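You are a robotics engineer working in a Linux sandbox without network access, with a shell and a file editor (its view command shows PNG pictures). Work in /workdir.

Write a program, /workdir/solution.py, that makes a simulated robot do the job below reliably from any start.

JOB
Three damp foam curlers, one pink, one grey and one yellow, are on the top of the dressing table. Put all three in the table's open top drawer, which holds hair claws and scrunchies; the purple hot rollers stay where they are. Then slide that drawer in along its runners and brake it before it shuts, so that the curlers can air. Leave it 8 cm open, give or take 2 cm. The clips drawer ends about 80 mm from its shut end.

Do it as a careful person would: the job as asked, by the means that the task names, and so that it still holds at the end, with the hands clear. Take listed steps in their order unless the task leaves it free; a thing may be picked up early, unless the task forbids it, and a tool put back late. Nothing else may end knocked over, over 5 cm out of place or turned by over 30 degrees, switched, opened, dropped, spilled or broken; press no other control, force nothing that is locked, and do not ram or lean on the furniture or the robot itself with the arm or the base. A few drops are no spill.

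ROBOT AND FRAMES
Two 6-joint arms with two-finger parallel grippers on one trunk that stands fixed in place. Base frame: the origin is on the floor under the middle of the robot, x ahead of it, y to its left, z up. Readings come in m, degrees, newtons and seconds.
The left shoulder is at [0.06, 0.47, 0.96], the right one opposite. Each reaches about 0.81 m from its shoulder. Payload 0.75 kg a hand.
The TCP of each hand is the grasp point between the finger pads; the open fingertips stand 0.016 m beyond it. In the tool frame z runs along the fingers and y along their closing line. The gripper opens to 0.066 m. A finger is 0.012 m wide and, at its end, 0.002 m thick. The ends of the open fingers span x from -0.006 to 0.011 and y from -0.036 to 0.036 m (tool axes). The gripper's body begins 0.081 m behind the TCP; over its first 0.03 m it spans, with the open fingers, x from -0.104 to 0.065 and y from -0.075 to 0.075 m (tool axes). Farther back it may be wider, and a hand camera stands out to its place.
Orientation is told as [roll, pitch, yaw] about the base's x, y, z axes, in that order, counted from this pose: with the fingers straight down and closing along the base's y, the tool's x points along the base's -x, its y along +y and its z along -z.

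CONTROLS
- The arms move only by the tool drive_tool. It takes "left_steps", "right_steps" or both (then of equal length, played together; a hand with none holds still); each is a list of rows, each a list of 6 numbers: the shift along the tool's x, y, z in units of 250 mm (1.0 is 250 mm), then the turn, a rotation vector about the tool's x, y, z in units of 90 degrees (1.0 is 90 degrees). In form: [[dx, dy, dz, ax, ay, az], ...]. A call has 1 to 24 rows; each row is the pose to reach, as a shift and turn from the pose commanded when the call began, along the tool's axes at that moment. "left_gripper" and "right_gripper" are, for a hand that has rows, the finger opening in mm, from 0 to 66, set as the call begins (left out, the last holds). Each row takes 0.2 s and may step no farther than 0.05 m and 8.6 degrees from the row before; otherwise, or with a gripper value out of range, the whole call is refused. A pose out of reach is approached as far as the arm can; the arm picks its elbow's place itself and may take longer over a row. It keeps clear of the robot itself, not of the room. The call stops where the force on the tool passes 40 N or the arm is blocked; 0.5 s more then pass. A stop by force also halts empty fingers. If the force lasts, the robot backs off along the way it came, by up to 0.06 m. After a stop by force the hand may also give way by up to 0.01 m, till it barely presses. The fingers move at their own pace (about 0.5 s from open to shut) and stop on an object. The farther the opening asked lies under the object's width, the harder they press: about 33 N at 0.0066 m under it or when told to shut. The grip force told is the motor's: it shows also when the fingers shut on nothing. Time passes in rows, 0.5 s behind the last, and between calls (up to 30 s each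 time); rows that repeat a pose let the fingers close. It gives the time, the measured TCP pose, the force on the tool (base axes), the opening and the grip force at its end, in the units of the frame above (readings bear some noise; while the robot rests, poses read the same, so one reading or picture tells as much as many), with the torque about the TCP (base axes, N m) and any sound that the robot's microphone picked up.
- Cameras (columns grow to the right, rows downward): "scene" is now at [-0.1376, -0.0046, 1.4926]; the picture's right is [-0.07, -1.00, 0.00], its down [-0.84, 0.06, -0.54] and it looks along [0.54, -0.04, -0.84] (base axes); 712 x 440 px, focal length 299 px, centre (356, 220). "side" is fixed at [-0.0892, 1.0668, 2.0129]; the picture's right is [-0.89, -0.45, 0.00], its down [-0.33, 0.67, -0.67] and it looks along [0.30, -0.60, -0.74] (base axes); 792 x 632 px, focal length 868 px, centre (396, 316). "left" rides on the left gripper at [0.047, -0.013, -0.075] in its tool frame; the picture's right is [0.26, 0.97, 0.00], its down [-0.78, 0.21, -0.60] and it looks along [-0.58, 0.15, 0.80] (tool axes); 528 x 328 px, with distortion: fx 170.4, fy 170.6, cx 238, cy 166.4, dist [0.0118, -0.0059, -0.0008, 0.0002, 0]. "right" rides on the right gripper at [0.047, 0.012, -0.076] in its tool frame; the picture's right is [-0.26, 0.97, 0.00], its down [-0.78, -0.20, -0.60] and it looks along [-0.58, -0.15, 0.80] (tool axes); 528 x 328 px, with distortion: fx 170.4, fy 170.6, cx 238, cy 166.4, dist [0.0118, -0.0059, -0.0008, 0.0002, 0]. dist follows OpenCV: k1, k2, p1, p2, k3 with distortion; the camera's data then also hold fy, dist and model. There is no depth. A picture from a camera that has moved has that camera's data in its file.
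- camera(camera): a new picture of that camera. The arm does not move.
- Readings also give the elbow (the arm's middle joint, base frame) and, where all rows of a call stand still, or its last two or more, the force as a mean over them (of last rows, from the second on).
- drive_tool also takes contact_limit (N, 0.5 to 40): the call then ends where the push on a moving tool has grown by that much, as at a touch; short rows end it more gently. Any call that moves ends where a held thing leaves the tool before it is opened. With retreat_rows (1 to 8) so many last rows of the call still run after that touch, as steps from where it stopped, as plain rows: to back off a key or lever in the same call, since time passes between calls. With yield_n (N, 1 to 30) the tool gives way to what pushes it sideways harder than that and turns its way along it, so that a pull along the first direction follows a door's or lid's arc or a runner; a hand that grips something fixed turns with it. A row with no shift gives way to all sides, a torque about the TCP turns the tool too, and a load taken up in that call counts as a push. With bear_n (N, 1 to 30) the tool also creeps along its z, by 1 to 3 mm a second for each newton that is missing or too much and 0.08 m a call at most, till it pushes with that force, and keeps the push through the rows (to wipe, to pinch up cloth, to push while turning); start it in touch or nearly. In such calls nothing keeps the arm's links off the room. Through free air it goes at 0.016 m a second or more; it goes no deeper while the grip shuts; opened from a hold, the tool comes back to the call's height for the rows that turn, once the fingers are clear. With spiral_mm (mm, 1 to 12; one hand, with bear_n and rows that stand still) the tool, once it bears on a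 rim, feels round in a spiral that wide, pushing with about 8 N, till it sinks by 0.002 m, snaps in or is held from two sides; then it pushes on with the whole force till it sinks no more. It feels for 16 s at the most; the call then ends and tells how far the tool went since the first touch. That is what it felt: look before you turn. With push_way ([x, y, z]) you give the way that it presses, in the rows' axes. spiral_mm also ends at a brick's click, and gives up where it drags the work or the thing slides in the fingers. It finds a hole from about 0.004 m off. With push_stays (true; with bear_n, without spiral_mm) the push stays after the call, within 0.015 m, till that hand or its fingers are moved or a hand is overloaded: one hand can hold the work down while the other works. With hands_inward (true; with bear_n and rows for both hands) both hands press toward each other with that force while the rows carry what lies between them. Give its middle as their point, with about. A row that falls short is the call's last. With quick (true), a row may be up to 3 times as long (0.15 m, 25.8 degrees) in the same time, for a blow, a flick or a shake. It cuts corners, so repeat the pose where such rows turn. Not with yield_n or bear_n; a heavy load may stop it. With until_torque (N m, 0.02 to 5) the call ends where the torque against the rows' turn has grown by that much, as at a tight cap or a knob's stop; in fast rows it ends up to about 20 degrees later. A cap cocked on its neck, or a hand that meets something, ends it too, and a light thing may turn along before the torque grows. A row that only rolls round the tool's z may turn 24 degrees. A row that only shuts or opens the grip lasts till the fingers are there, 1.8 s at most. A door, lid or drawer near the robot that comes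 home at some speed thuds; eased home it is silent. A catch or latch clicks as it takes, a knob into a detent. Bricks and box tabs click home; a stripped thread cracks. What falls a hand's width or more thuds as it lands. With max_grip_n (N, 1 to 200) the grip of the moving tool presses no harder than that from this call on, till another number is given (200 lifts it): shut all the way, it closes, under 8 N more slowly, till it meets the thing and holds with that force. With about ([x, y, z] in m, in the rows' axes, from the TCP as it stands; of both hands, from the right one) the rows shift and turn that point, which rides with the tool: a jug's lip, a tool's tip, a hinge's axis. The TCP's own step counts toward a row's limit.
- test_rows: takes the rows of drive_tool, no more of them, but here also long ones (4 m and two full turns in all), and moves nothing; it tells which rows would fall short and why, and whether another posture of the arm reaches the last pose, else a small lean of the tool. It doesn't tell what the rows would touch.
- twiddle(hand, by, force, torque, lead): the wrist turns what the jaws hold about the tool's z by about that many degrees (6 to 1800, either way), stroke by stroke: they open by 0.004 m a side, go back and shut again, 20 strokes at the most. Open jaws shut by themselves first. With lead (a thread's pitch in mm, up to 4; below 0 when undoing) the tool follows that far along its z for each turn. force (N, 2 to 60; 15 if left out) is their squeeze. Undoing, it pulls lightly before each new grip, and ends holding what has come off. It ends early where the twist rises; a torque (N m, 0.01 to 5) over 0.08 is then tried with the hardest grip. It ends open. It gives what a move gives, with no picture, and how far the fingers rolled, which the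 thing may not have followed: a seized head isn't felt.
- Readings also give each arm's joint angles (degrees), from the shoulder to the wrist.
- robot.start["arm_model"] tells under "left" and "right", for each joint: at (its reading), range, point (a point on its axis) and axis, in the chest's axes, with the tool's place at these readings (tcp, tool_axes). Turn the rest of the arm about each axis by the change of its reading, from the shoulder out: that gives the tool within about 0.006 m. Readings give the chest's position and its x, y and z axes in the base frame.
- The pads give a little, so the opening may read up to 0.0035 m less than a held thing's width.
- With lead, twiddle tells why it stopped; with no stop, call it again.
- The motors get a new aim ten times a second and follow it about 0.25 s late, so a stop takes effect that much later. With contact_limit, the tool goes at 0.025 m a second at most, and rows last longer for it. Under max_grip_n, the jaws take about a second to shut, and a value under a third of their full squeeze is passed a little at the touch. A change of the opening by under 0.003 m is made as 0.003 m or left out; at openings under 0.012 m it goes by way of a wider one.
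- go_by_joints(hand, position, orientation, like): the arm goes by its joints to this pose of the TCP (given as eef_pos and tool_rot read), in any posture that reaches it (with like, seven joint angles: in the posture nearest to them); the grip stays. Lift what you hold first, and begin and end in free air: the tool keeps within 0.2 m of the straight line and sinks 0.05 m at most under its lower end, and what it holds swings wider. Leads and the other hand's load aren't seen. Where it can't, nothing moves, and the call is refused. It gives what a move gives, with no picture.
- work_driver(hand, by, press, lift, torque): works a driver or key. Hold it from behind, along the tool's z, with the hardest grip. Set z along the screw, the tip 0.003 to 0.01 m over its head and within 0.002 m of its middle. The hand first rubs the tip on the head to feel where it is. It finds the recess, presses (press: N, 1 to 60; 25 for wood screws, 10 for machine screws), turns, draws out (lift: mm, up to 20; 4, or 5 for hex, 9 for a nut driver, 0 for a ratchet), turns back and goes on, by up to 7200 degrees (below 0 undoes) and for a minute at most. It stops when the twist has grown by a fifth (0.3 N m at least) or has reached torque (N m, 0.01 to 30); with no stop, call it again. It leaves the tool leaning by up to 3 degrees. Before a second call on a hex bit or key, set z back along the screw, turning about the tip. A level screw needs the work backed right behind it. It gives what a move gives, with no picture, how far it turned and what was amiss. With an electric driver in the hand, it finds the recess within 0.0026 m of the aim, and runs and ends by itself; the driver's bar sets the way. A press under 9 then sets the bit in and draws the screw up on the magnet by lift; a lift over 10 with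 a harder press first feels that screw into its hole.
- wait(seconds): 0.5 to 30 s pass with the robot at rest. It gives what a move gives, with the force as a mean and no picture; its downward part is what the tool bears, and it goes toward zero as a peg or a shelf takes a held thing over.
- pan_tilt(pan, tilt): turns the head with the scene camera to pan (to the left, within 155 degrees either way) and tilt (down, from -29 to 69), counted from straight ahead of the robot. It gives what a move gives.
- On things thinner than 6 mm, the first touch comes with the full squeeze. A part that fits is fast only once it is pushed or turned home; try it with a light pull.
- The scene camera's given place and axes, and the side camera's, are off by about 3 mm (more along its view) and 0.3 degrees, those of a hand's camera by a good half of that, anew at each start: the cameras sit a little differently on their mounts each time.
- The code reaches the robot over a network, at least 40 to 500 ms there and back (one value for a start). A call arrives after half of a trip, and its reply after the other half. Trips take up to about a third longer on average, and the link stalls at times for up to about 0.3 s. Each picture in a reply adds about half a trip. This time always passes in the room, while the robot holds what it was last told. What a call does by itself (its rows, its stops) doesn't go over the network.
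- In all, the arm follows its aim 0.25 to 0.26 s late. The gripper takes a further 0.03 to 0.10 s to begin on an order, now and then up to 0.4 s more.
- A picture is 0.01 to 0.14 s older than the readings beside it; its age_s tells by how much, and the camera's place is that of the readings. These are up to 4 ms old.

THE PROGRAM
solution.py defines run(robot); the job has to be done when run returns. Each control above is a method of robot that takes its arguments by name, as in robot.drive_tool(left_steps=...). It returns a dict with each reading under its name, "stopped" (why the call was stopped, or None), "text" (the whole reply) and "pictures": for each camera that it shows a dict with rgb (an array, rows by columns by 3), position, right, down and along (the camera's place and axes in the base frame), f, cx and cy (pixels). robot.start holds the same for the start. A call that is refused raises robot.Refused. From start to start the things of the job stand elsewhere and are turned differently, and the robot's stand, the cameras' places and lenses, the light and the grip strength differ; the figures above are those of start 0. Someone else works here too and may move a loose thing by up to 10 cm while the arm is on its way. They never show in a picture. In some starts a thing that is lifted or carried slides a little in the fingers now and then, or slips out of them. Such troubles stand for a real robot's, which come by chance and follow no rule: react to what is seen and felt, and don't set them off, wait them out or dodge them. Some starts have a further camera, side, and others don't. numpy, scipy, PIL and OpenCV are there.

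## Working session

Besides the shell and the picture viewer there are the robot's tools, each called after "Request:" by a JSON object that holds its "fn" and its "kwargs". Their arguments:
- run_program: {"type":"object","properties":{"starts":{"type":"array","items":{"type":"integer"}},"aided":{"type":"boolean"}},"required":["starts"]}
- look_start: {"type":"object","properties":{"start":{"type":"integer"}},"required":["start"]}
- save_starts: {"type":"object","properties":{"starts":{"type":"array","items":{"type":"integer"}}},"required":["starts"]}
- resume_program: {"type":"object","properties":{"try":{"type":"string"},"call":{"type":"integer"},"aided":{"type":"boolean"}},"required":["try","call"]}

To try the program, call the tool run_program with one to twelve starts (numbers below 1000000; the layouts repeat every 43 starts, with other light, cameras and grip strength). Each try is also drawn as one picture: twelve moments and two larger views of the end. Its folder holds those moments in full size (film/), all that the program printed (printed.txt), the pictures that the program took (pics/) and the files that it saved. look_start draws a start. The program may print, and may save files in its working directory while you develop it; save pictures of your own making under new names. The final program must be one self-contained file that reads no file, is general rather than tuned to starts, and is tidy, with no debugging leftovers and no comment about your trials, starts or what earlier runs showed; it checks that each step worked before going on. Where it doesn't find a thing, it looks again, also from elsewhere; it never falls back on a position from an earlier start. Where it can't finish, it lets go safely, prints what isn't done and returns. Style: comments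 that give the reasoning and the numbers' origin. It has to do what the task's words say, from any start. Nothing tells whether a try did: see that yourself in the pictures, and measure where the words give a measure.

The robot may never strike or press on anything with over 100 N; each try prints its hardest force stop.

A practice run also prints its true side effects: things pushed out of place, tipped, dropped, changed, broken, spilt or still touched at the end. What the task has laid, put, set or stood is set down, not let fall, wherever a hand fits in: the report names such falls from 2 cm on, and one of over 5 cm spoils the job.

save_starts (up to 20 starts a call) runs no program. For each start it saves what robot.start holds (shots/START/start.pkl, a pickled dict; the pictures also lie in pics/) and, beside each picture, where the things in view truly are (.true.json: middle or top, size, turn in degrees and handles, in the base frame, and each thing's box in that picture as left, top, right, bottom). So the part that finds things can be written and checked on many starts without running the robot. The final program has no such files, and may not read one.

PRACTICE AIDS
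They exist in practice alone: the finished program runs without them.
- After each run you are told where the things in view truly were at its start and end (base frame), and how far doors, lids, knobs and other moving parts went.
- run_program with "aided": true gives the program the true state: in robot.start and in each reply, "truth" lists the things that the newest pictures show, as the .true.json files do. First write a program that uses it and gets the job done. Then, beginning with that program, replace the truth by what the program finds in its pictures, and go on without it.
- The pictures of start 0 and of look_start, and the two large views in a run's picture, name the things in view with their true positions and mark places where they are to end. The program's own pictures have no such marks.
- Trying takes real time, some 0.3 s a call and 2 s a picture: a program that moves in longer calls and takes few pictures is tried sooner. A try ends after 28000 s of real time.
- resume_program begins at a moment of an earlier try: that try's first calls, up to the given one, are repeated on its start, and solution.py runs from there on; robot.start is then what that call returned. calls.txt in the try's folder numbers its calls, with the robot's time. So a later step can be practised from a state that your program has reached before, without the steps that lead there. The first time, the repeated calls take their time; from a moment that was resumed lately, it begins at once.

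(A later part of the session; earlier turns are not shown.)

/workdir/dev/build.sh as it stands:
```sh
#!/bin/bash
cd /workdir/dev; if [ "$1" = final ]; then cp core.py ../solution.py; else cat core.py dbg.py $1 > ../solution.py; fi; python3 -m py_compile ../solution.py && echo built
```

```bash
cd /workdir/runs/042_start602684; cut -c1-200 trace.txt | sed -n 1,175p
```

```text
2.4 l park<locate_table at [ 258  596 1130] err [ 1.8 -3.7 -0.8] 1deg F [-5 -4 -3] T 0.43 0.00 op 0.0661 q [-32 -21  98   0 103 -33] 
4.5 r park<locate_table at [ 261 -600 1124] err [-1.  -0.6  5.3] 1deg F [ 1  0 -8] T 0.40 0.00 op 0.0661 q [-33 -20  98   0 103 -33] 
  [pic 0 scene] 
     find_table (array([485.6, 224.3]), 38.4, 0.2122) 
  [pic 1 scene] 
     find_table (array([487.1, 223.4]), 38.4, 0.2127) 
     find_resting pink [ 28.7 367.4 890.8] tilt 0 m 0.95 
     find_resting grey [ 94.5 339.4 891. ] tilt 0 m 0.94 
     find_resting yellow [ 52.8 494.1 891. ] tilt 0 m 0.96 
     plan_grasp left pink pitch 25 swing 0 open 0.066 score 28.8 
     plan_grasp left grey pitch 25 swing 0 open 0.066 score 25.9 
     plan_grasp left yellow pitch 40 swing 30 open 0.066 score 26.0 
     plan_grasp None 
     plan_grasp None 
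     plan_grasp None 
11.0 l approach<pick at [   0  383 1018] err [-1.8  3.3  2.7] 1deg F [7 3 6] T 0.32 0.32 op 0.0661 q [-17 -48 139   1  65  -2] 
11.8 l approach<pick at [ -5 381 990] err [-0.1 -0.8 -1.5] 0deg F [7 4 4] T 0.37 0.36 op 0.0661 q [-14 -49 145   0  59   1] 
  [pic 2 left] 
     find_resting pink [ 21.4 356.4 885.8] tilt 3 m 0.97 tool [ 13.1 -12.6 109.6] [25.8 -3.4] (1.4s)
     find_resting grey 0.86 None 
     find_resting grey [ 92.6 325.3 882.2] tilt 3 m 0.84 tool [-55.8 -13.  145.7] [24.1 -3.3] 
     find_resting yellow [ 43.8 483.9 884.1] tilt 3 m 0.97 tool [ 41.  113.4  98.9] [26.3 -2.9] 
15.4 l close_in<pick at [  3 365 954] err [-2.3  0.7 -1.5] 1deg F [-4  1  9] T 0.46 0.43 op 0.0661 q [ -9 -44 150  -3  48   8] 
  [pic 3 left] 
     find_near pink [ 42.7 303.4 887. ] tilt 3 m 0.98 tool [-24.  -42.3  87.3] [28.4 -2.9] 
16.5 l fingers (0.066,) 0.0661 0.0661 0.0 rel [  185.1 -1073.2  -287.3] 
17.7 l pick<stow_curlers at [ -10  371 1009] err [3.7 0.9 9.8] 1deg F [ 4  3 -7] T 0.34 -0.31 op 0.0661 q [ -8 -49 140  -2  64   6] 
19.4 l park<survey at [  49  435 1135] err [ 4.6 -4.4 -5.4] 1deg F [-5 -4 -9] T 0.36 -0.34 op 0.0661 q [-33 -22  98   1 103 -33] 
  [pic 4 scene] 
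     find_table (array([487. , 223.4]), 38.4, 0.2127) 
     find_resting pink [ 56.3 280.8 890.8] tilt 0 m 0.94 
     find_resting grey [ 94.7 339.8 891. ] tilt 0 m 0.94 
     find_resting yellow [ 52.7 494.  891. ] tilt 0 m 0.96 
     plan_grasp left pink pitch 30 swing 45 open 0.066 score 25.5 
     plan_grasp left grey pitch 30 swing -45 open 0.066 score 25.2 
     plan_grasp left yellow pitch 40 swing 30 open 0.066 score 26.0 
     plan_grasp None 
     plan_grasp None 
     plan_grasp None 
24.4 l approach<pick at [  14  459 1023] err [-6.1 -2.6  0.3] 0deg F [4 3 3] T 0.42 -0.13 op 0.0661 q [  0 -46 142 -39  77  84] 
25.5 l approach<pick at [  7 460 980] err [-2.   2.3 -2. ] 1deg F [-5  0  7] T 0.42 0.28 op 0.0661 q [  3 -45 150 -41  71  93] 
  [pic 5 left] 
     find_resting pink 0.86 None 
     find_resting pink 0.86 None 
     find_resting grey 0.86 None 
     find_resting grey 0.86 None 
     find_resting yellow [ 41.  493.  884.2] tilt 1 m 0.97 tool [ 26.5   4.6 103.2] [41.3  1.5] 
27.3 l close_in<pick at [ 15 470 942] err [ 1.  -1.6  0.2] 0deg F [-3 -3  8] T 0.34 0.17 op 0.0661 q [ -2 -40 156 -45  60  96] 
  [pic 6 left] 
     find_near yellow [ 44.7 495.7 884.9] tilt 3 m 0.97 tool [ 8.1  1.4 69.1] [43.6  0.2] 
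29.1 l close_in<pick at [ 36 489 916] err [0.4 0.3 0.8] 0deg F [ 0 -3  7] T 0.47 0.23 op 0.0661 q [-15 -33 158 -51  46  95] 
  [pic 7 left] 
     find_near yellow [ 48.4 496.2 886.5] tilt 4 m 0.98 tool [ 9.1 -2.2 31.7] [44.3 -0.6] 
30.3 l close_in<pick at [ 49 499 904] err [-0.4  1.3  0. ] 0deg F [ 0 -3  8] T 0.37 0.19 op 0.0661 q [-21 -28 159 -57  39  97] 
  [pic 8 left] 
     find_near yellow [ 50.1 497.4 888.2] tilt 5 m 0.98 tool [10.9 -1.6 11.5] [45.2 -0.5] 
35.2 l fingers (0,) 0.0213 0.0661 9.4 rel [ 781.6 -325.5 -942.8] 
37.0 l pick<stow_curlers at [ 40 493 966] err [5.3 1.2 5.1] 1deg F [ 2  4 -8] T 0.42 -0.25 op 0.0199 q [-18 -40 150 -41  55  78] 
38.2 l pick<stow_curlers at [  -1  458 1020] err [-1.2  0.1  0. ] 1deg F [ 5  1 -7] T 0.29 -0.12 op 0.0199 q [  7 -48 144 -40  82  89] 
     plan_berth left [-71.3   2.  696.2] tilt -25 score 40.1 
     plan_berth None 
     plan_berth left [-71.3   2.  696.2] tilt -25 score 40.1 
42.5 l bring_over_drawer<line_up at [  -3  179 1023] err [ 0.3 -0.4 -4.3] 1deg F [-9  2 -3] T 0.47 0.18 op 0.0199 q [ 19 -27 132  -1  35   1] 
45.4 l bring_over_drawer<line_up at [ -97   20 1022] err [-1.5  3.9 -2.9] 1deg F [-15  18  -7] T 0.36 0.05 op 0.0199 q [ 46  35  48 -16 119  -6] 
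  [pic 9 left] 
     find_near yellow [ -96.5   32.9 1016.1] tilt 67 m 0.84 tool [ 8.7 -0.8 11.3] [42.2 -1.6] 
     plan_berth left [-71.3   2.  696.2] tilt -25 score 40.1 
47.4 l stow<deliver at [-75   0 925] err [ 1.5 -2.5 -6.3] 0deg F [ 2 -1  4] T 0.38 -0.06 op 0.0199 q [ 44  42  54 -15 106  -5] 
49.2 l stow<deliver at [-70   1 840] err [-1.7 -0.   2.3] 0deg F [ 1 -2  4] T 0.44 -0.06 op 0.0199 q [ 44  48  61 -14  94  -2] 
50.2 l lower<stow at [-70   2 829] err [0.5 0.6 0.6] 0deg F [ 2 -2  5] T 0.45 0.13 op 0.0199 q [ 44  49  61 -14  93  -2] 
51.2 l lower<stow at [-70   2 818] err [0.3 0.9 0. ] 0deg F [ 0 -1  5] T 0.45 0.16 op 0.0199 q [ 44  50  62 -14  92  -1] 
52.3 l lower<stow at [-70   1 807] err [-0.5  1.1  0.1] 0deg F [ 1 -1  5] T 0.43 -0.04 op 0.0199 q [ 44  51  62 -14  90  -1] 
53.3 l lower<stow at [-70   1 797] err [ 0.2  0.4 -0.4] 1deg F [ 2 -2  5] T 0.39 0.09 op 0.0199 q [ 44  51  63 -14  88   0] 
54.3 l lower<stow at [-72   4 783] err [ 1.7 -1.3  3.1] 1deg F [-10  10   4] T 0.42 0.01 op 0.0199 q [ 44  53  63 -14  88   0] 
55.4 l lower<stow at [-71   2 772] err [ 0.2 -0.6 -0. ] 0deg F [-9  9  5] T 0.39 0.04 op 0.0199 q [ 44  54  62 -14  87   0] 
56.4 l lower<stow at [-71   1 761] err [-0.4 -0.7  0.3] 0deg F [-13  14   5] T 0.43 0.10 op 0.0199 q [ 44  55  62 -14  86   0] 
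57.4 l lower<stow at [-72   2 751] err [ 0.7 -0.6 -1.2] 0deg F [-10  10   5] T 0.42 0.04 op 0.0199 q [ 44  56  62 -14  85   0] 
58.6 l lower<stow at [-71   1 739] err [-1.  -0.2  0.6] 0deg F [-9  8  6] T 0.41 0.12 op 0.0199 q [ 44  58  61 -14  84   0] 
59.9 l lower<stow at [-70   1 728] err [-0.2  0.4 -0.1] 0deg F [-14  12   7] T 0.43 0.13 op 0.0199 q [ 44  59  61 -15  82   0] 
60.9 l lower<stow at [-71   2 718] err [0.3 0.2 0.1] 0deg F [-12  12   7] T 0.42 0.02 op 0.0199 q [ 44  60  61 -15  82   1] 
61.9 l lower<stow at [-71   2 707] err [ 0.3 -0.  -0.2] 0deg F [-14  12   7] T 0.34 -0.10 op 0.0199 q [ 44  62  60 -14  81   1] 
63.0 l lower<stow at [-71   2 696] err [ 0.2 -0.3 -0.2] 0deg F [-13  13   8] T 0.41 0.06 op 0.0199 q [ 44  63  59 -14  80   1] 
64.0 l lower<stow at [-70   0 691] err [-1.3  0.5 -1.1] 0deg F [-5  3  6] T 0.47 0.10 op 0.0196 q [ 44  64  59 -15  80   1] 
65.0 l fingers (0.05,) 0.0504 0.0661 0.1 rel [-225.8 -503.9 -723.4] 
67.0 l stow<deliver at [-71   8 732] err [-3.4 -5.7 23.4] 2deg F [ 15 -15 -10] T 0.42 -0.08 op 0.0504 q [ 44  59  62 -14  85   0] 
69.7 l stow<deliver at [-73   3 918] err [ 1.2 -2.3  1.5] 1deg F [ 1  0 -8] T 0.43 -0.13 op 0.0504 q [ 44  43  54 -15 106  -5] 
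73.7 l park<survey at [  54  443 1129] err [5.3 5.3 0.1] 3deg F [-6 -5 -9] T 0.42 -0.41 op 0.0504 q [-37 -21  98   3 102 -37] 
  [pic 10 scene] 
     find_table (array([487.1, 223.4]), 38.4, 0.2126) 
     find_resting pink [ 56.2 280.8 890.8] tilt 0 m 0.94 
     find_resting grey [ 94.8 339.9 891. ] tilt 0 m 0.94 
     plan_grasp left pink pitch 30 swing 45 open 0.066 score 25.5 
     plan_grasp left grey pitch 30 swing -45 open 0.066 score 25.3 
     plan_grasp None 
     plan_grasp None 
77.6 l approach<pick at [  15  276 1022] err [-3.2  2.1 -1.4] 0deg F [0 0 5] T 0.33 0.17 op 0.0504 q [ 24 -25 127 -29  70  79] 
78.7 l approach<pick at [ 13 274 987] err [-0.9 -0.4 -1.2] 0deg F [0 0 5] T 0.42 0.19 op 0.0504 q [ 25 -22 132 -32  64  85] 
  [pic 11 left] 
     find_resting pink [ 50.8 287.2 881.6] tilt 3 m 0.98 tool [ 19.7   7.  110.9] [33.6  0.5] 
     find_resting grey [ 82.9 345.5 883.4] tilt 3 m 0.97 tool [-16.   59.9 129.7] [31.9  2. ] 
80.9 l fingers (0.066,) 0.0661 0.0661 0.1 rel [ 628.  -667.7 -529.8] 
82.2 l close_in<pick at [ 27 282 948] err [-1.7 -1.3 -1.2] 1deg F [-1 -1  7] T 0.43 0.17 op 0.0661 q [ 21 -19 138 -34  54  86] 
  [pic 12 left] 
     find_near pink [ 53.2 286.7 884.4] tilt 3 m 0.98 tool [ 9.4  1.1 68.2] [33.2  1.3] 
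83.7 l close_in<pick at [ 45 285 918] err [0.5 0.5 0.1] 0deg F [ 0 -2  8] T 0.42 0.14 op 0.0661 q [ 17 -14 139 -37  47  88] 
  [pic 13 left] 
     find_near pink [ 56.8 287.2 885.5] tilt 5 m 0.98 tool [ 6.5 -0.5 34.2] [35.5 -0.6] 
84.9 l close_in<pick at [ 60 286 902] err [ 0.1 -1.3  0.2] 0deg F [ 0 -2  7] T 0.38 0.11 op 0.0661 q [ 14 -10 140 -40  42  88] 
  [pic 14 left] 
     find_near pink [ 57.3 286.8 887.7] tilt 6 m 0.98 tool [ 9.7  0.7 11.1] [36.  -0.5] 
89.8 l fingers (0,) 0.0206 0.0661 6.4 rel [ 629.2 -678.1 -622.6] 
91.4 l pick<stow_curlers at [ 52 289 962] err [6.5 2.4 9.2] 2deg F [  4   1 -10] T 0.43 -0.17 op 0.0189 q [ 15 -18 133 -31  56  77] 
92.7 l pick<stow_curlers at [   9  280 1019] err [-0.3 -0.4  1. ] 0deg F [ 3  0 -8] T 0.37 -0.11 op 0.0189 q [ 26 -26 128 -30  70  81] 
     plan_berth left [-71.2 -75.9 711.8] tilt 25 score 35.8 
     plan_berth None 
     plan_berth left [-71.2 -75.9 711.8] tilt 25 score 35.8 
96.0 l bring_over_drawer<line_up at [   6  178 1029] err [-3.5 -1.8 -9.6] 1deg F [-7  1  0] T 0.41 0.16 op 0.0189 q [ 17 -27 131   0  34   0] 
98.2 l bring_over_drawer<line_up at [ -85  -37 1020] err [0.8 3.7 0.3] 1deg F [-10  11  -4] T 0.41 0.05 op 0.0189 q [ 44  11  87 -10  54  -5] 
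  [pic 15 left] 
     find_near pink [ -84.2  -34.6 1007.5] tilt 15 m 0.96 tool [ 7.8 -1.3 10.5] [34.6 -1.6] 
     plan_berth left [-71.2 -72.8 712. ] tilt 25 score 36.7 
100.1 l stow<deliver at [-72 -75 924] err [-4.9 -0.2 -3. ] 1deg F [-1  0  5] T 0.43 0.11 op 0.0189 q [ 42  23  87 -11  42  -5] 
101.9 l stow<deliver at [-71 -73 843] err [-1.4 -0.1 -0.1] 0deg F [ 1 -1  5] T 0.45 0.02 op 0.0189 q [ 42  30  93 -16  30   0] 
103.0 l lower<stow at [-71 -73 833] err [-0.7 -0.5 -0.3] 0deg F [ 1 -2  6] T 0.44 0.03 op 0.0189 q [ 42  31  93 -17  28   1] 
104.0 l lower<stow at [-71 -73 821] err [-0.1 -0.2  1. ] 0deg F [ 1 -2  5] T 0.46 0.02 op 0.0189 q [ 42  33  94 -17  26   2] 
105.1 l lower<stow at [-70 -72 809] err [0.9 0.5 0.2] 0deg F [ 0 -2  6] T 0.42 -0.06 op 0.0189 q [ 42  34  94 -18  25   3] 
106.2 l lower<stow at [-71 -71 798] err [ 1.2 -0.   0.1] 0deg F [-1  0  6] T 0.49 -0.09 op 0.0189 q [ 42  35  94 -19  24   4] 
107.2 l lower<stow at [-71 -71 787] err [ 0.9 -0.3 -0.8] 0deg F [-1  0  5] T 0.49 0.06 op 0.0189 q [ 42  37  94 -20  22   4] 
108.3 l lower<stow at [-70 -71 774] err [2.2 0.  1.5] 0deg F [-5  5  5] T 0.44 0.02 op 0.0189 q [ 42  38  94 -21  21   6] 
109.3 l lower<stow at [-71 -73 764] err [-1.2  0.3 -0.3] 0deg F [-3  2  6] T 0.44 -0.04 op 0.0189 q [ 42  40  94 -23  19   8] 
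110.4 l lower<stow at [-70 -71 752] err [1.7 1.  0.4] 0deg F [-6  6  6] T 0.44 -0.02 op 0.0189 q [ 42  41  94 -25  18  10] 
111.4 l lower<stow at [-70 -72 741] err [0.5 0.8 0.2] 0deg F [-9  8  8] T 0.43 -0.07 op 0.0189 q [ 42  43  94 -26  17  11] 
112.4 l lower<stow at [-71 -72 730] err [ 0.5 -0.2 -0.4] 0deg F [-8  9  7] T 0.45 -0.08 op 0.0189 q [ 42  44  93 -28  16  14] 
113.5 l lower<stow at [-70 -74 720] err [-2.3  0.6 -0.1] 1deg F [-4  6  7] T 0.40 -0.04 op 0.0189 q [ 42  46  93 -32  15  17] 
114.5 l lower<stow at [-72 -74 714] err [-3.7  0.  -3.7] 1deg F [-10  11  12] T 0.77 0.65 op 0.0189 q [ 42  47  93 -32  14  18] 
115.5 l lower<stow at [-71 -77 714] err [-7.   0.9 -4.5] 1deg F [-14  13  22] T 1.70 1.45 op 0.0189 q [ 42  47  92 -31  14  17] 
116.5 l fingers (0.05,) 0.05 0.0661 0.1 rel [-619.1 -510.8 -298.9] 
118.5 l stow<deliver at [-73 -62 738] err [22.5 -9.5 24.9] 3deg F [  9 -10 -11] T 0.39 0.01 op 0.05 q [ 42  42  94 -22  20   7] 
121.2 l stow<deliver at [-69 -69 916] err [4.2 0.5 1.8] 1deg F [ 0  0 -9] T 0.44 -0.06 op 0.05 q [ 42  23  88 -12  42  -4] 
125.6 l park<survey at [  52  441 1125] err [5.5 2.3 4.6] 4deg F [-6 -6 -9] T 0.41 -0.38 op 0.05 q [-37 -22  99   3 102 -36] 
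  [pic 16 scene] 
     find_table (array([487.1, 223.3]), 38.4, 0.2126) 
     find_resting grey [ 94.6 339.6 891.1] tilt 0 m 0.92 
     plan_grasp left grey pitch 25 swing 0 open 0.066 score 26.8 
     plan_grasp None 
128.2 l approach<pick at [  65  356 1018] err [-1.7  3.9  2.6] 2deg F [10  4  4] T 0.33 0.31 op 0.05 q [-15 -32 130   0  58   0] 
129.0 l approach<pick at [ 60 353 990] err [ 0.  -0.2 -1. ] 0deg F [11  5  4] T 0.39 0.39 op 0.05 q [-14 -32 136   0  50   0] 
  [pic 17 left] 
     find_resting grey [ 88.7 330.1 884.6] tilt 4 m 0.98 tool [ 13.1 -11.2 110.6] [27.7 -3.4] 
130.5 l fingers (0.066,) 0.0661 0.0661 0.1 rel [  253.1 -1086.5  -275.4] 
131.7 l close_in<pick at [ 69 338 957] err [-2.4 -0.5 -6.1] 2deg F [-1  1  7] T 0.44 0.42 op 0.0661 q [-11 -27 140  -2  40   4] 
  [pic 18 left] 
     find_near grey [ 90.9 333.6 884.5] tilt 4 m 0.98 tool [13.5  4.1 75.2] [30.  -2.6] 
133.2 l close_in<pick at [ 85 334 920] err [-0.6 -1.8 -1.1] 0deg F [0 0 8] T 0.43 0.39 op 0.0661 q [-13 -19 142  -1  32   3] 
  [pic 19 left] 
     find_near grey [ 92.5 336.  886.4] tilt 4 m 0.99 tool [ 9.   4.  33.7] [28.7 -2.8] 
134.4 l close_in<pick at [ 95 337 901] err [0.8 1.8 1.2] 1deg F [-4 -2  5] T 0.46 0.43 op 0.0661 q [-14 -14 142   0  28   0] 
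  [pic 20 left] 
     find_near grey [ 92.7 336.7 888.4] tilt 4 m 0.99 tool [ 8.  -1.7 11.1] [27.4 -2.3] 
139.3 l fingers (0,) 0.0213 0.0661 7.2 rel [  262.8 -1083.4  -369.5] 
141.0 l pick<stow_curlers at [ 89 339 964] err [ 5.1 -1.1  9.2] 2deg F [  3  -1 -10] T 0.41 -0.40 op 0.0203 q [-14 -22 134   0  45   0] 
142.3 l pick<stow_curlers at [  55  345 1018] err [1.4 0.  0.5] 1deg F [ 3  2 -8] T 0.39 -0.31 op 0.0203 q [-11 -34 132  -2  56   4] 
     plan_berth left [-69.5  94.7 711.2] tilt 10 score 0.7 
     plan_berth None 
     plan_berth left [-69.5  94.7 711.2] tilt 10 score 0.7 
144.6 l bring_over_drawer<line_up at [  30  181 1028] err [-2.7  3.1 -8.7] 1deg F [-9  3 -3] T 0.44 0.20 op 0.0203 q [ 14 -24 129  -1  34   0] 
146.8 l bring_over_drawer<line_up at [ -89  109 1020] err [-1.1 -0.2  0.2] 1deg F [-7  9 -5] T 0.38 0.05 op 0.0203 q [ 43  -7 107 -12  67  -6] 
  [pic 21 left] 
     find_near grey [ -87.3  111.9 1007.8] tilt 24 m 0.92 tool [ 5.  -0.6 11.7] [31.6 -2. ] 
     plan_berth left [ -70.5 -136.9  711.8] tilt 20 score -7.1 
149.9 l stow<deliver at [ -71 -136  917] err [ 1.5 -1.3  2.4] 1deg F [-16  16  -1] T 0.27 -0.09 op 0.0203 q [ 44  40  59 -11  59  -6] 
151.6 l stow<deliver at [ -71 -140  847] err [-4.9  0.2 -3.4] 1deg F [ 2 -1  5] T 0.43 0.08 op 0.0203 q [ 44  44  66 -12  48  -2] 
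152.6 l lower<stow at [ -72 -137  835] err [ 0.1 -2.   1. ] 0deg F [-5  4  3] T 0.11 -0.02 op 0.0203 q [ 44  44  67 -12  47  -2] 
153.7 l lower<stow at [ -70 -137  826] err [-1.5  0.6 -1.7] 0deg F [ 1 -2  5] T 0.49 0.13 op 0.0203 q [ 44  45  67 -13  46  -2] 
154.7 l lower<stow at [ -69 -136  815] err [0.4 1.3 0.5] 0deg F [ 1 -2  5] T 0.44 0.11 op 0.0203 q [ 44  46  68 -14  44  -1] 
```

```bash
cd /workdir/runs/042_start602684; cut -c1-200 trace.txt | sed -n 176,260p; cd /workdir/dev; ./build.sh final; cmp core.py ../solution.py && echo same; python3 -m pyflakes ../solution.py; ls /workdir/runs | sed 's/.*start//' | sort -n | uniq | tr '\n' ' '
```

```text
155.7 l lower<stow at [ -70 -135  805] err [ 1.1  0.5 -0.3] 0deg F [ 1 -1  6] T 0.44 0.08 op 0.0203 q [ 44  47  68 -14  43  -1] 
156.7 l lower<stow at [ -70 -134  791] err [ 3.3 -1.   1.7] 1deg F [-8  8  5] T 0.47 -0.07 op 0.0203 q [ 44  48  68 -13  42  -1] 
157.8 l lower<stow at [ -69 -135  778] err [1.6 0.  1.6] 0deg F [-11  11   6] T 0.44 0.08 op 0.0203 q [ 44  50  68 -14  40   0] 
158.8 l lower<stow at [ -70 -137  768] err [-0.6  0.4 -0.4] 0deg F [-13  13   6] T 0.49 0.08 op 0.0203 q [ 44  51  68 -15  39   0] 
159.8 l lower<stow at [ -71 -138  758] err [-1.7 -0.5 -0.7] 0deg F [-9  9  6] T 0.44 0.04 op 0.0203 q [ 44  52  68 -15  38   0] 
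160.8 l lower<stow at [ -71 -139  750] err [-2.8 -0.2 -1.4] 1deg F [-3  2  4] T 0.43 0.04 op 0.0203 q [ 44  53  68 -15  37   1] 
161.8 l lower<stow at [ -70 -136  740] err [ 0.4  0.3 -0.3] 0deg F [-3  1  5] T 0.45 -0.04 op 0.0203 q [ 44  54  68 -16  36   0] 
162.9 l lower<stow at [ -69 -135  728] err [2.4 0.3 1.3] 0deg F [-13  13   8] T 0.31 -0.01 op 0.0203 q [ 44  55  67 -16  35   2] 
164.4 l lower<stow at [ -69 -140  724] err [-4.9  2.3 -4.3] 0deg F [-12  12  11] T 0.47 0.01 op 0.0196 q [ 44  57  66 -16  35   1] 
165.4 l lower<stow at [ -69 -142  723] err [-8.1  3.1 -5.3] 1deg F [ 2 -2 11] T 0.51 0.09 op 0.0196 q [ 44  57  66 -17  34   2] 
167.2 l lower<stow at [ -69 -142  723] err [-7.6  2.7 -3.9] 1deg F [ 3  0 12] T 0.44 0.07 op 0.0189 q [ 44  57  66 -17  34   2] 
168.3 l fingers (0.05,) 0.0486 0.0661 0.2 rel [-526.8 -521.8 -365.3] 
169.9 l stow<deliver at [ -77 -119  725] err [ 31.1 -17.5  34.9] 5deg F [11 -9 -9] T 0.36 0.03 op 0.05 q [ 44  55  68 -14  40   0] 
172.8 l stow<deliver at [ -74 -134  911] err [ 4.5 -5.4  6.1] 1deg F [ 0  0 -8] T 0.35 -0.09 op 0.05 q [ 44  39  60 -10  59  -6] 
177.6 l park<survey at [  51  443 1125] err [7.7 3.1 4.3] 4deg F [ -5  -6 -10] T 0.43 -0.42 op 0.05 q [-38 -22 100   4 102 -37] 
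  [pic 22 scene] 
     find_table (array([487.1, 223.4]), 38.4, 0.2126) 
182.2 l fingers (0,) 0.0 0.0661 5.1 rel [   -4.7 -1204.     67.8] 
186.4 l reach_before_drawer<slide_drawer at [-230   44  916] err [-3.7  4.9  4.8] 1deg F [-4 13 -2] T 0.41 0.24 op 0.0 q [ 65  18  94 -15  72 108] 
187.4 l reach_before_drawer<slide_drawer at [-234   36  876] err [-2.2 -3.5 -3.5] 0deg F [1 0 5] T 0.38 -0.06 op 0.0 q [ 65  22  96 -16  65 111] 
188.4 l lower<reach_before_drawer at [-236   40  865] err [ 0.7  0.4 -0.1] 0deg F [ 0 -1  6] T 0.43 -0.25 op 0.0 q [ 65  23  97 -16  63 112] 
189.5 l lower<reach_before_drawer at [-237   39  854] err [ 1.7 -0.2  0.3] 0deg F [ 0 -3  6] T 0.44 -0.10 op 0.0 q [ 65  24  98 -16  62 112] 
190.5 l lower<reach_before_drawer at [-236   39  842] err [ 0.5 -0.2  0.3] 0deg F [ 0 -2  5] T 0.41 -0.09 op 0.0 q [ 65  25  98 -16  60 112] 
191.6 l lower<reach_before_drawer at [-235   39  831] err [-0.3 -0.4  0.5] 0deg F [ 0 -2  6] T 0.44 -0.10 op 0.0 q [ 65  27  98 -17  59 113] 
192.7 l lower<reach_before_drawer at [-235   38  821] err [-0.3 -1.7 -0.8] 0deg F [ 0 -2  6] T 0.43 -0.10 op 0.0 q [ 65  28  99 -17  57 114] 
193.7 l lower<reach_before_drawer at [-235   39  809] err [-0.1 -0.1  0.4] 0deg F [ 0 -2  4] T 0.41 -0.12 op 0.0 q [ 65  29  99 -17  55 114] 
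195.5 l slide_drawer<do at [-211   39  807] err [ 1.  -0.2 -0.4] 1deg F [0 0 3] T 0.36 0.26 op 0.0 q [ 65  30 100 -26  57 119] 
  [pic 23 scene] 
     find_opening 0.2125 
197.5 l slide_drawer<do at [-200   40  805] err [13.   0.5 -6.2] 2deg F [-9 -2  3] T 0.77 0.61 op 0.0 q [ 67  31 100 -33  59 125] 
  [pic 24 scene] 
     find_opening 0.2124 
199.6 l slide_drawer<do at [-183   40  804] err [ 7.8  0.7 -2.3] 1deg F [-14  -6   1] T 0.80 0.71 op 0.0 q [ 67  34  99 -39  64 129] 
  [pic 25 scene] 
     find_opening 0.1945 
201.6 l slide_drawer<do at [-159   42  804] err [2.6 1.4 1.5] 0deg F [-13  -8  -2] T 0.91 0.82 op 0.0 q [ 67  37  99 -47  68 134] 
  [pic 26 scene] 
     find_opening 0.1687 
203.5 l slide_drawer<do at [-164   46  799] err [-21.4   4.6  14. ] 4deg F [  7 -13  -7] T 0.41 -0.19 op 0.0 q [ 57  29 102 -21  54 111] 
205.3 l slide_drawer<do at [-157   47  801] err [18.   0.6 -2.2] 2deg F [ -3 -17 -11] T 0.51 0.49 op 0.0 q [ 59  29 104 -29  53 117] 
  [pic 27 scene] 
     find_opening 0.1685 
207.3 l slide_drawer<do at [-139   45  810] err [ 4.5 -2.1 -6.6] 2deg F [ -9 -15  -8] T 0.91 0.79 op 0.0 q [ 60  29 105 -38  55 123] 
  [pic 28 scene] 
     find_opening 0.1498 
209.3 l slide_drawer<do at [-115   45  814] err [-4.4 -0.1 -6.6] 1deg F [-20   1  -1] T 0.90 0.81 op 0.0 q [ 60  31 104 -47  59 128] 
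  [pic 29 scene] 
     find_opening 0.1247 
210.9 l slide_drawer<do at [-119   50  799] err [-22.4   5.5  14.1] 4deg F [ 0 -1 -9] T 0.32 -0.14 op 0.0 q [ 51  29 103 -22  52 106] 
212.8 l slide_drawer<do at [-113   47  802] err [18.9 -2.9 -3.6] 2deg F [ -2 -20 -10] T 0.44 0.27 op 0.0 q [ 53  28 106 -30  50 112] 
  [pic 30 scene] 
     find_opening 0.1245 
214.8 l slide_drawer<do at [-93  44 813] err [ 1.1 -3.2 -7.9] 2deg F [-14  -7  -8] T 0.93 0.75 op 0.0 q [ 53  28 106 -40  52 118] 
  [pic 31 scene] 
     find_opening 0.1035 
216.7 l slide_drawer<do at [-77  44 815] err [-5.1 -0.  -7.2] 1deg F [-23   2   0] T 0.83 0.71 op 0.0 q [ 53  29 105 -46  55 122] 
  [pic 32 scene] 
     find_opening 0.0862 
218.9 l slide_drawer<do at [-68  41 813] err [-5.1 -2.7 -3.8] 1deg F [-25   3   7] T 0.70 0.59 op 0.0 q [ 53  31 104 -49  56 125] 
  [pic 33 scene] 
     find_opening 0.0777 
220.7 l slide_drawer<do at [-95  50 800] err [-17.7   9.   22. ] 4deg F [ 0 -1 -7] T 0.43 -0.18 op 0.0 q [ 47  29 103 -22  51 101] 
222.2 l rise<park at [-96  50 918] err [ 0.8 -0.5  1. ] 1deg F [ 1 -1 -9] T 0.42 -0.03 op 0.0 q [ 47  16  97 -18  68  93] 
226.0 l park<slide_drawer at [  52  440 1130] err [ 4.8  1.3 -0.4] 2deg F [-6 -6 -9] T 0.42 -0.42 op 0.0 q [-35 -22  98   2 103 -35] 
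  [pic 34 scene] 
     find_opening 0.0772 
built
same
0 1 3 4 7 9 10 11 12 14 15 19 21 22 23 27 30 31 33 39 40 41 42 45 47 48 49 51 54 56 59 60 61 63 67 68 69 71 72 75 77 78 79 80 81 86 87 89 93 96 100 101 105 107 1013 2207 3318 4421 5530 6649 7754 8863 9972 22597 75104 87572 108931 116063 132535 186639 224371 238992 240022 247197 254783 255586 289028 290225 296213 320309 353108 357577 375245 383967 390788 399407 456760 500002 500007 500034 500053 500087 500103 500108 602053 602377 602684 602976 603259 603562 603865 604173 
python3.13: No module named pyflakes
```

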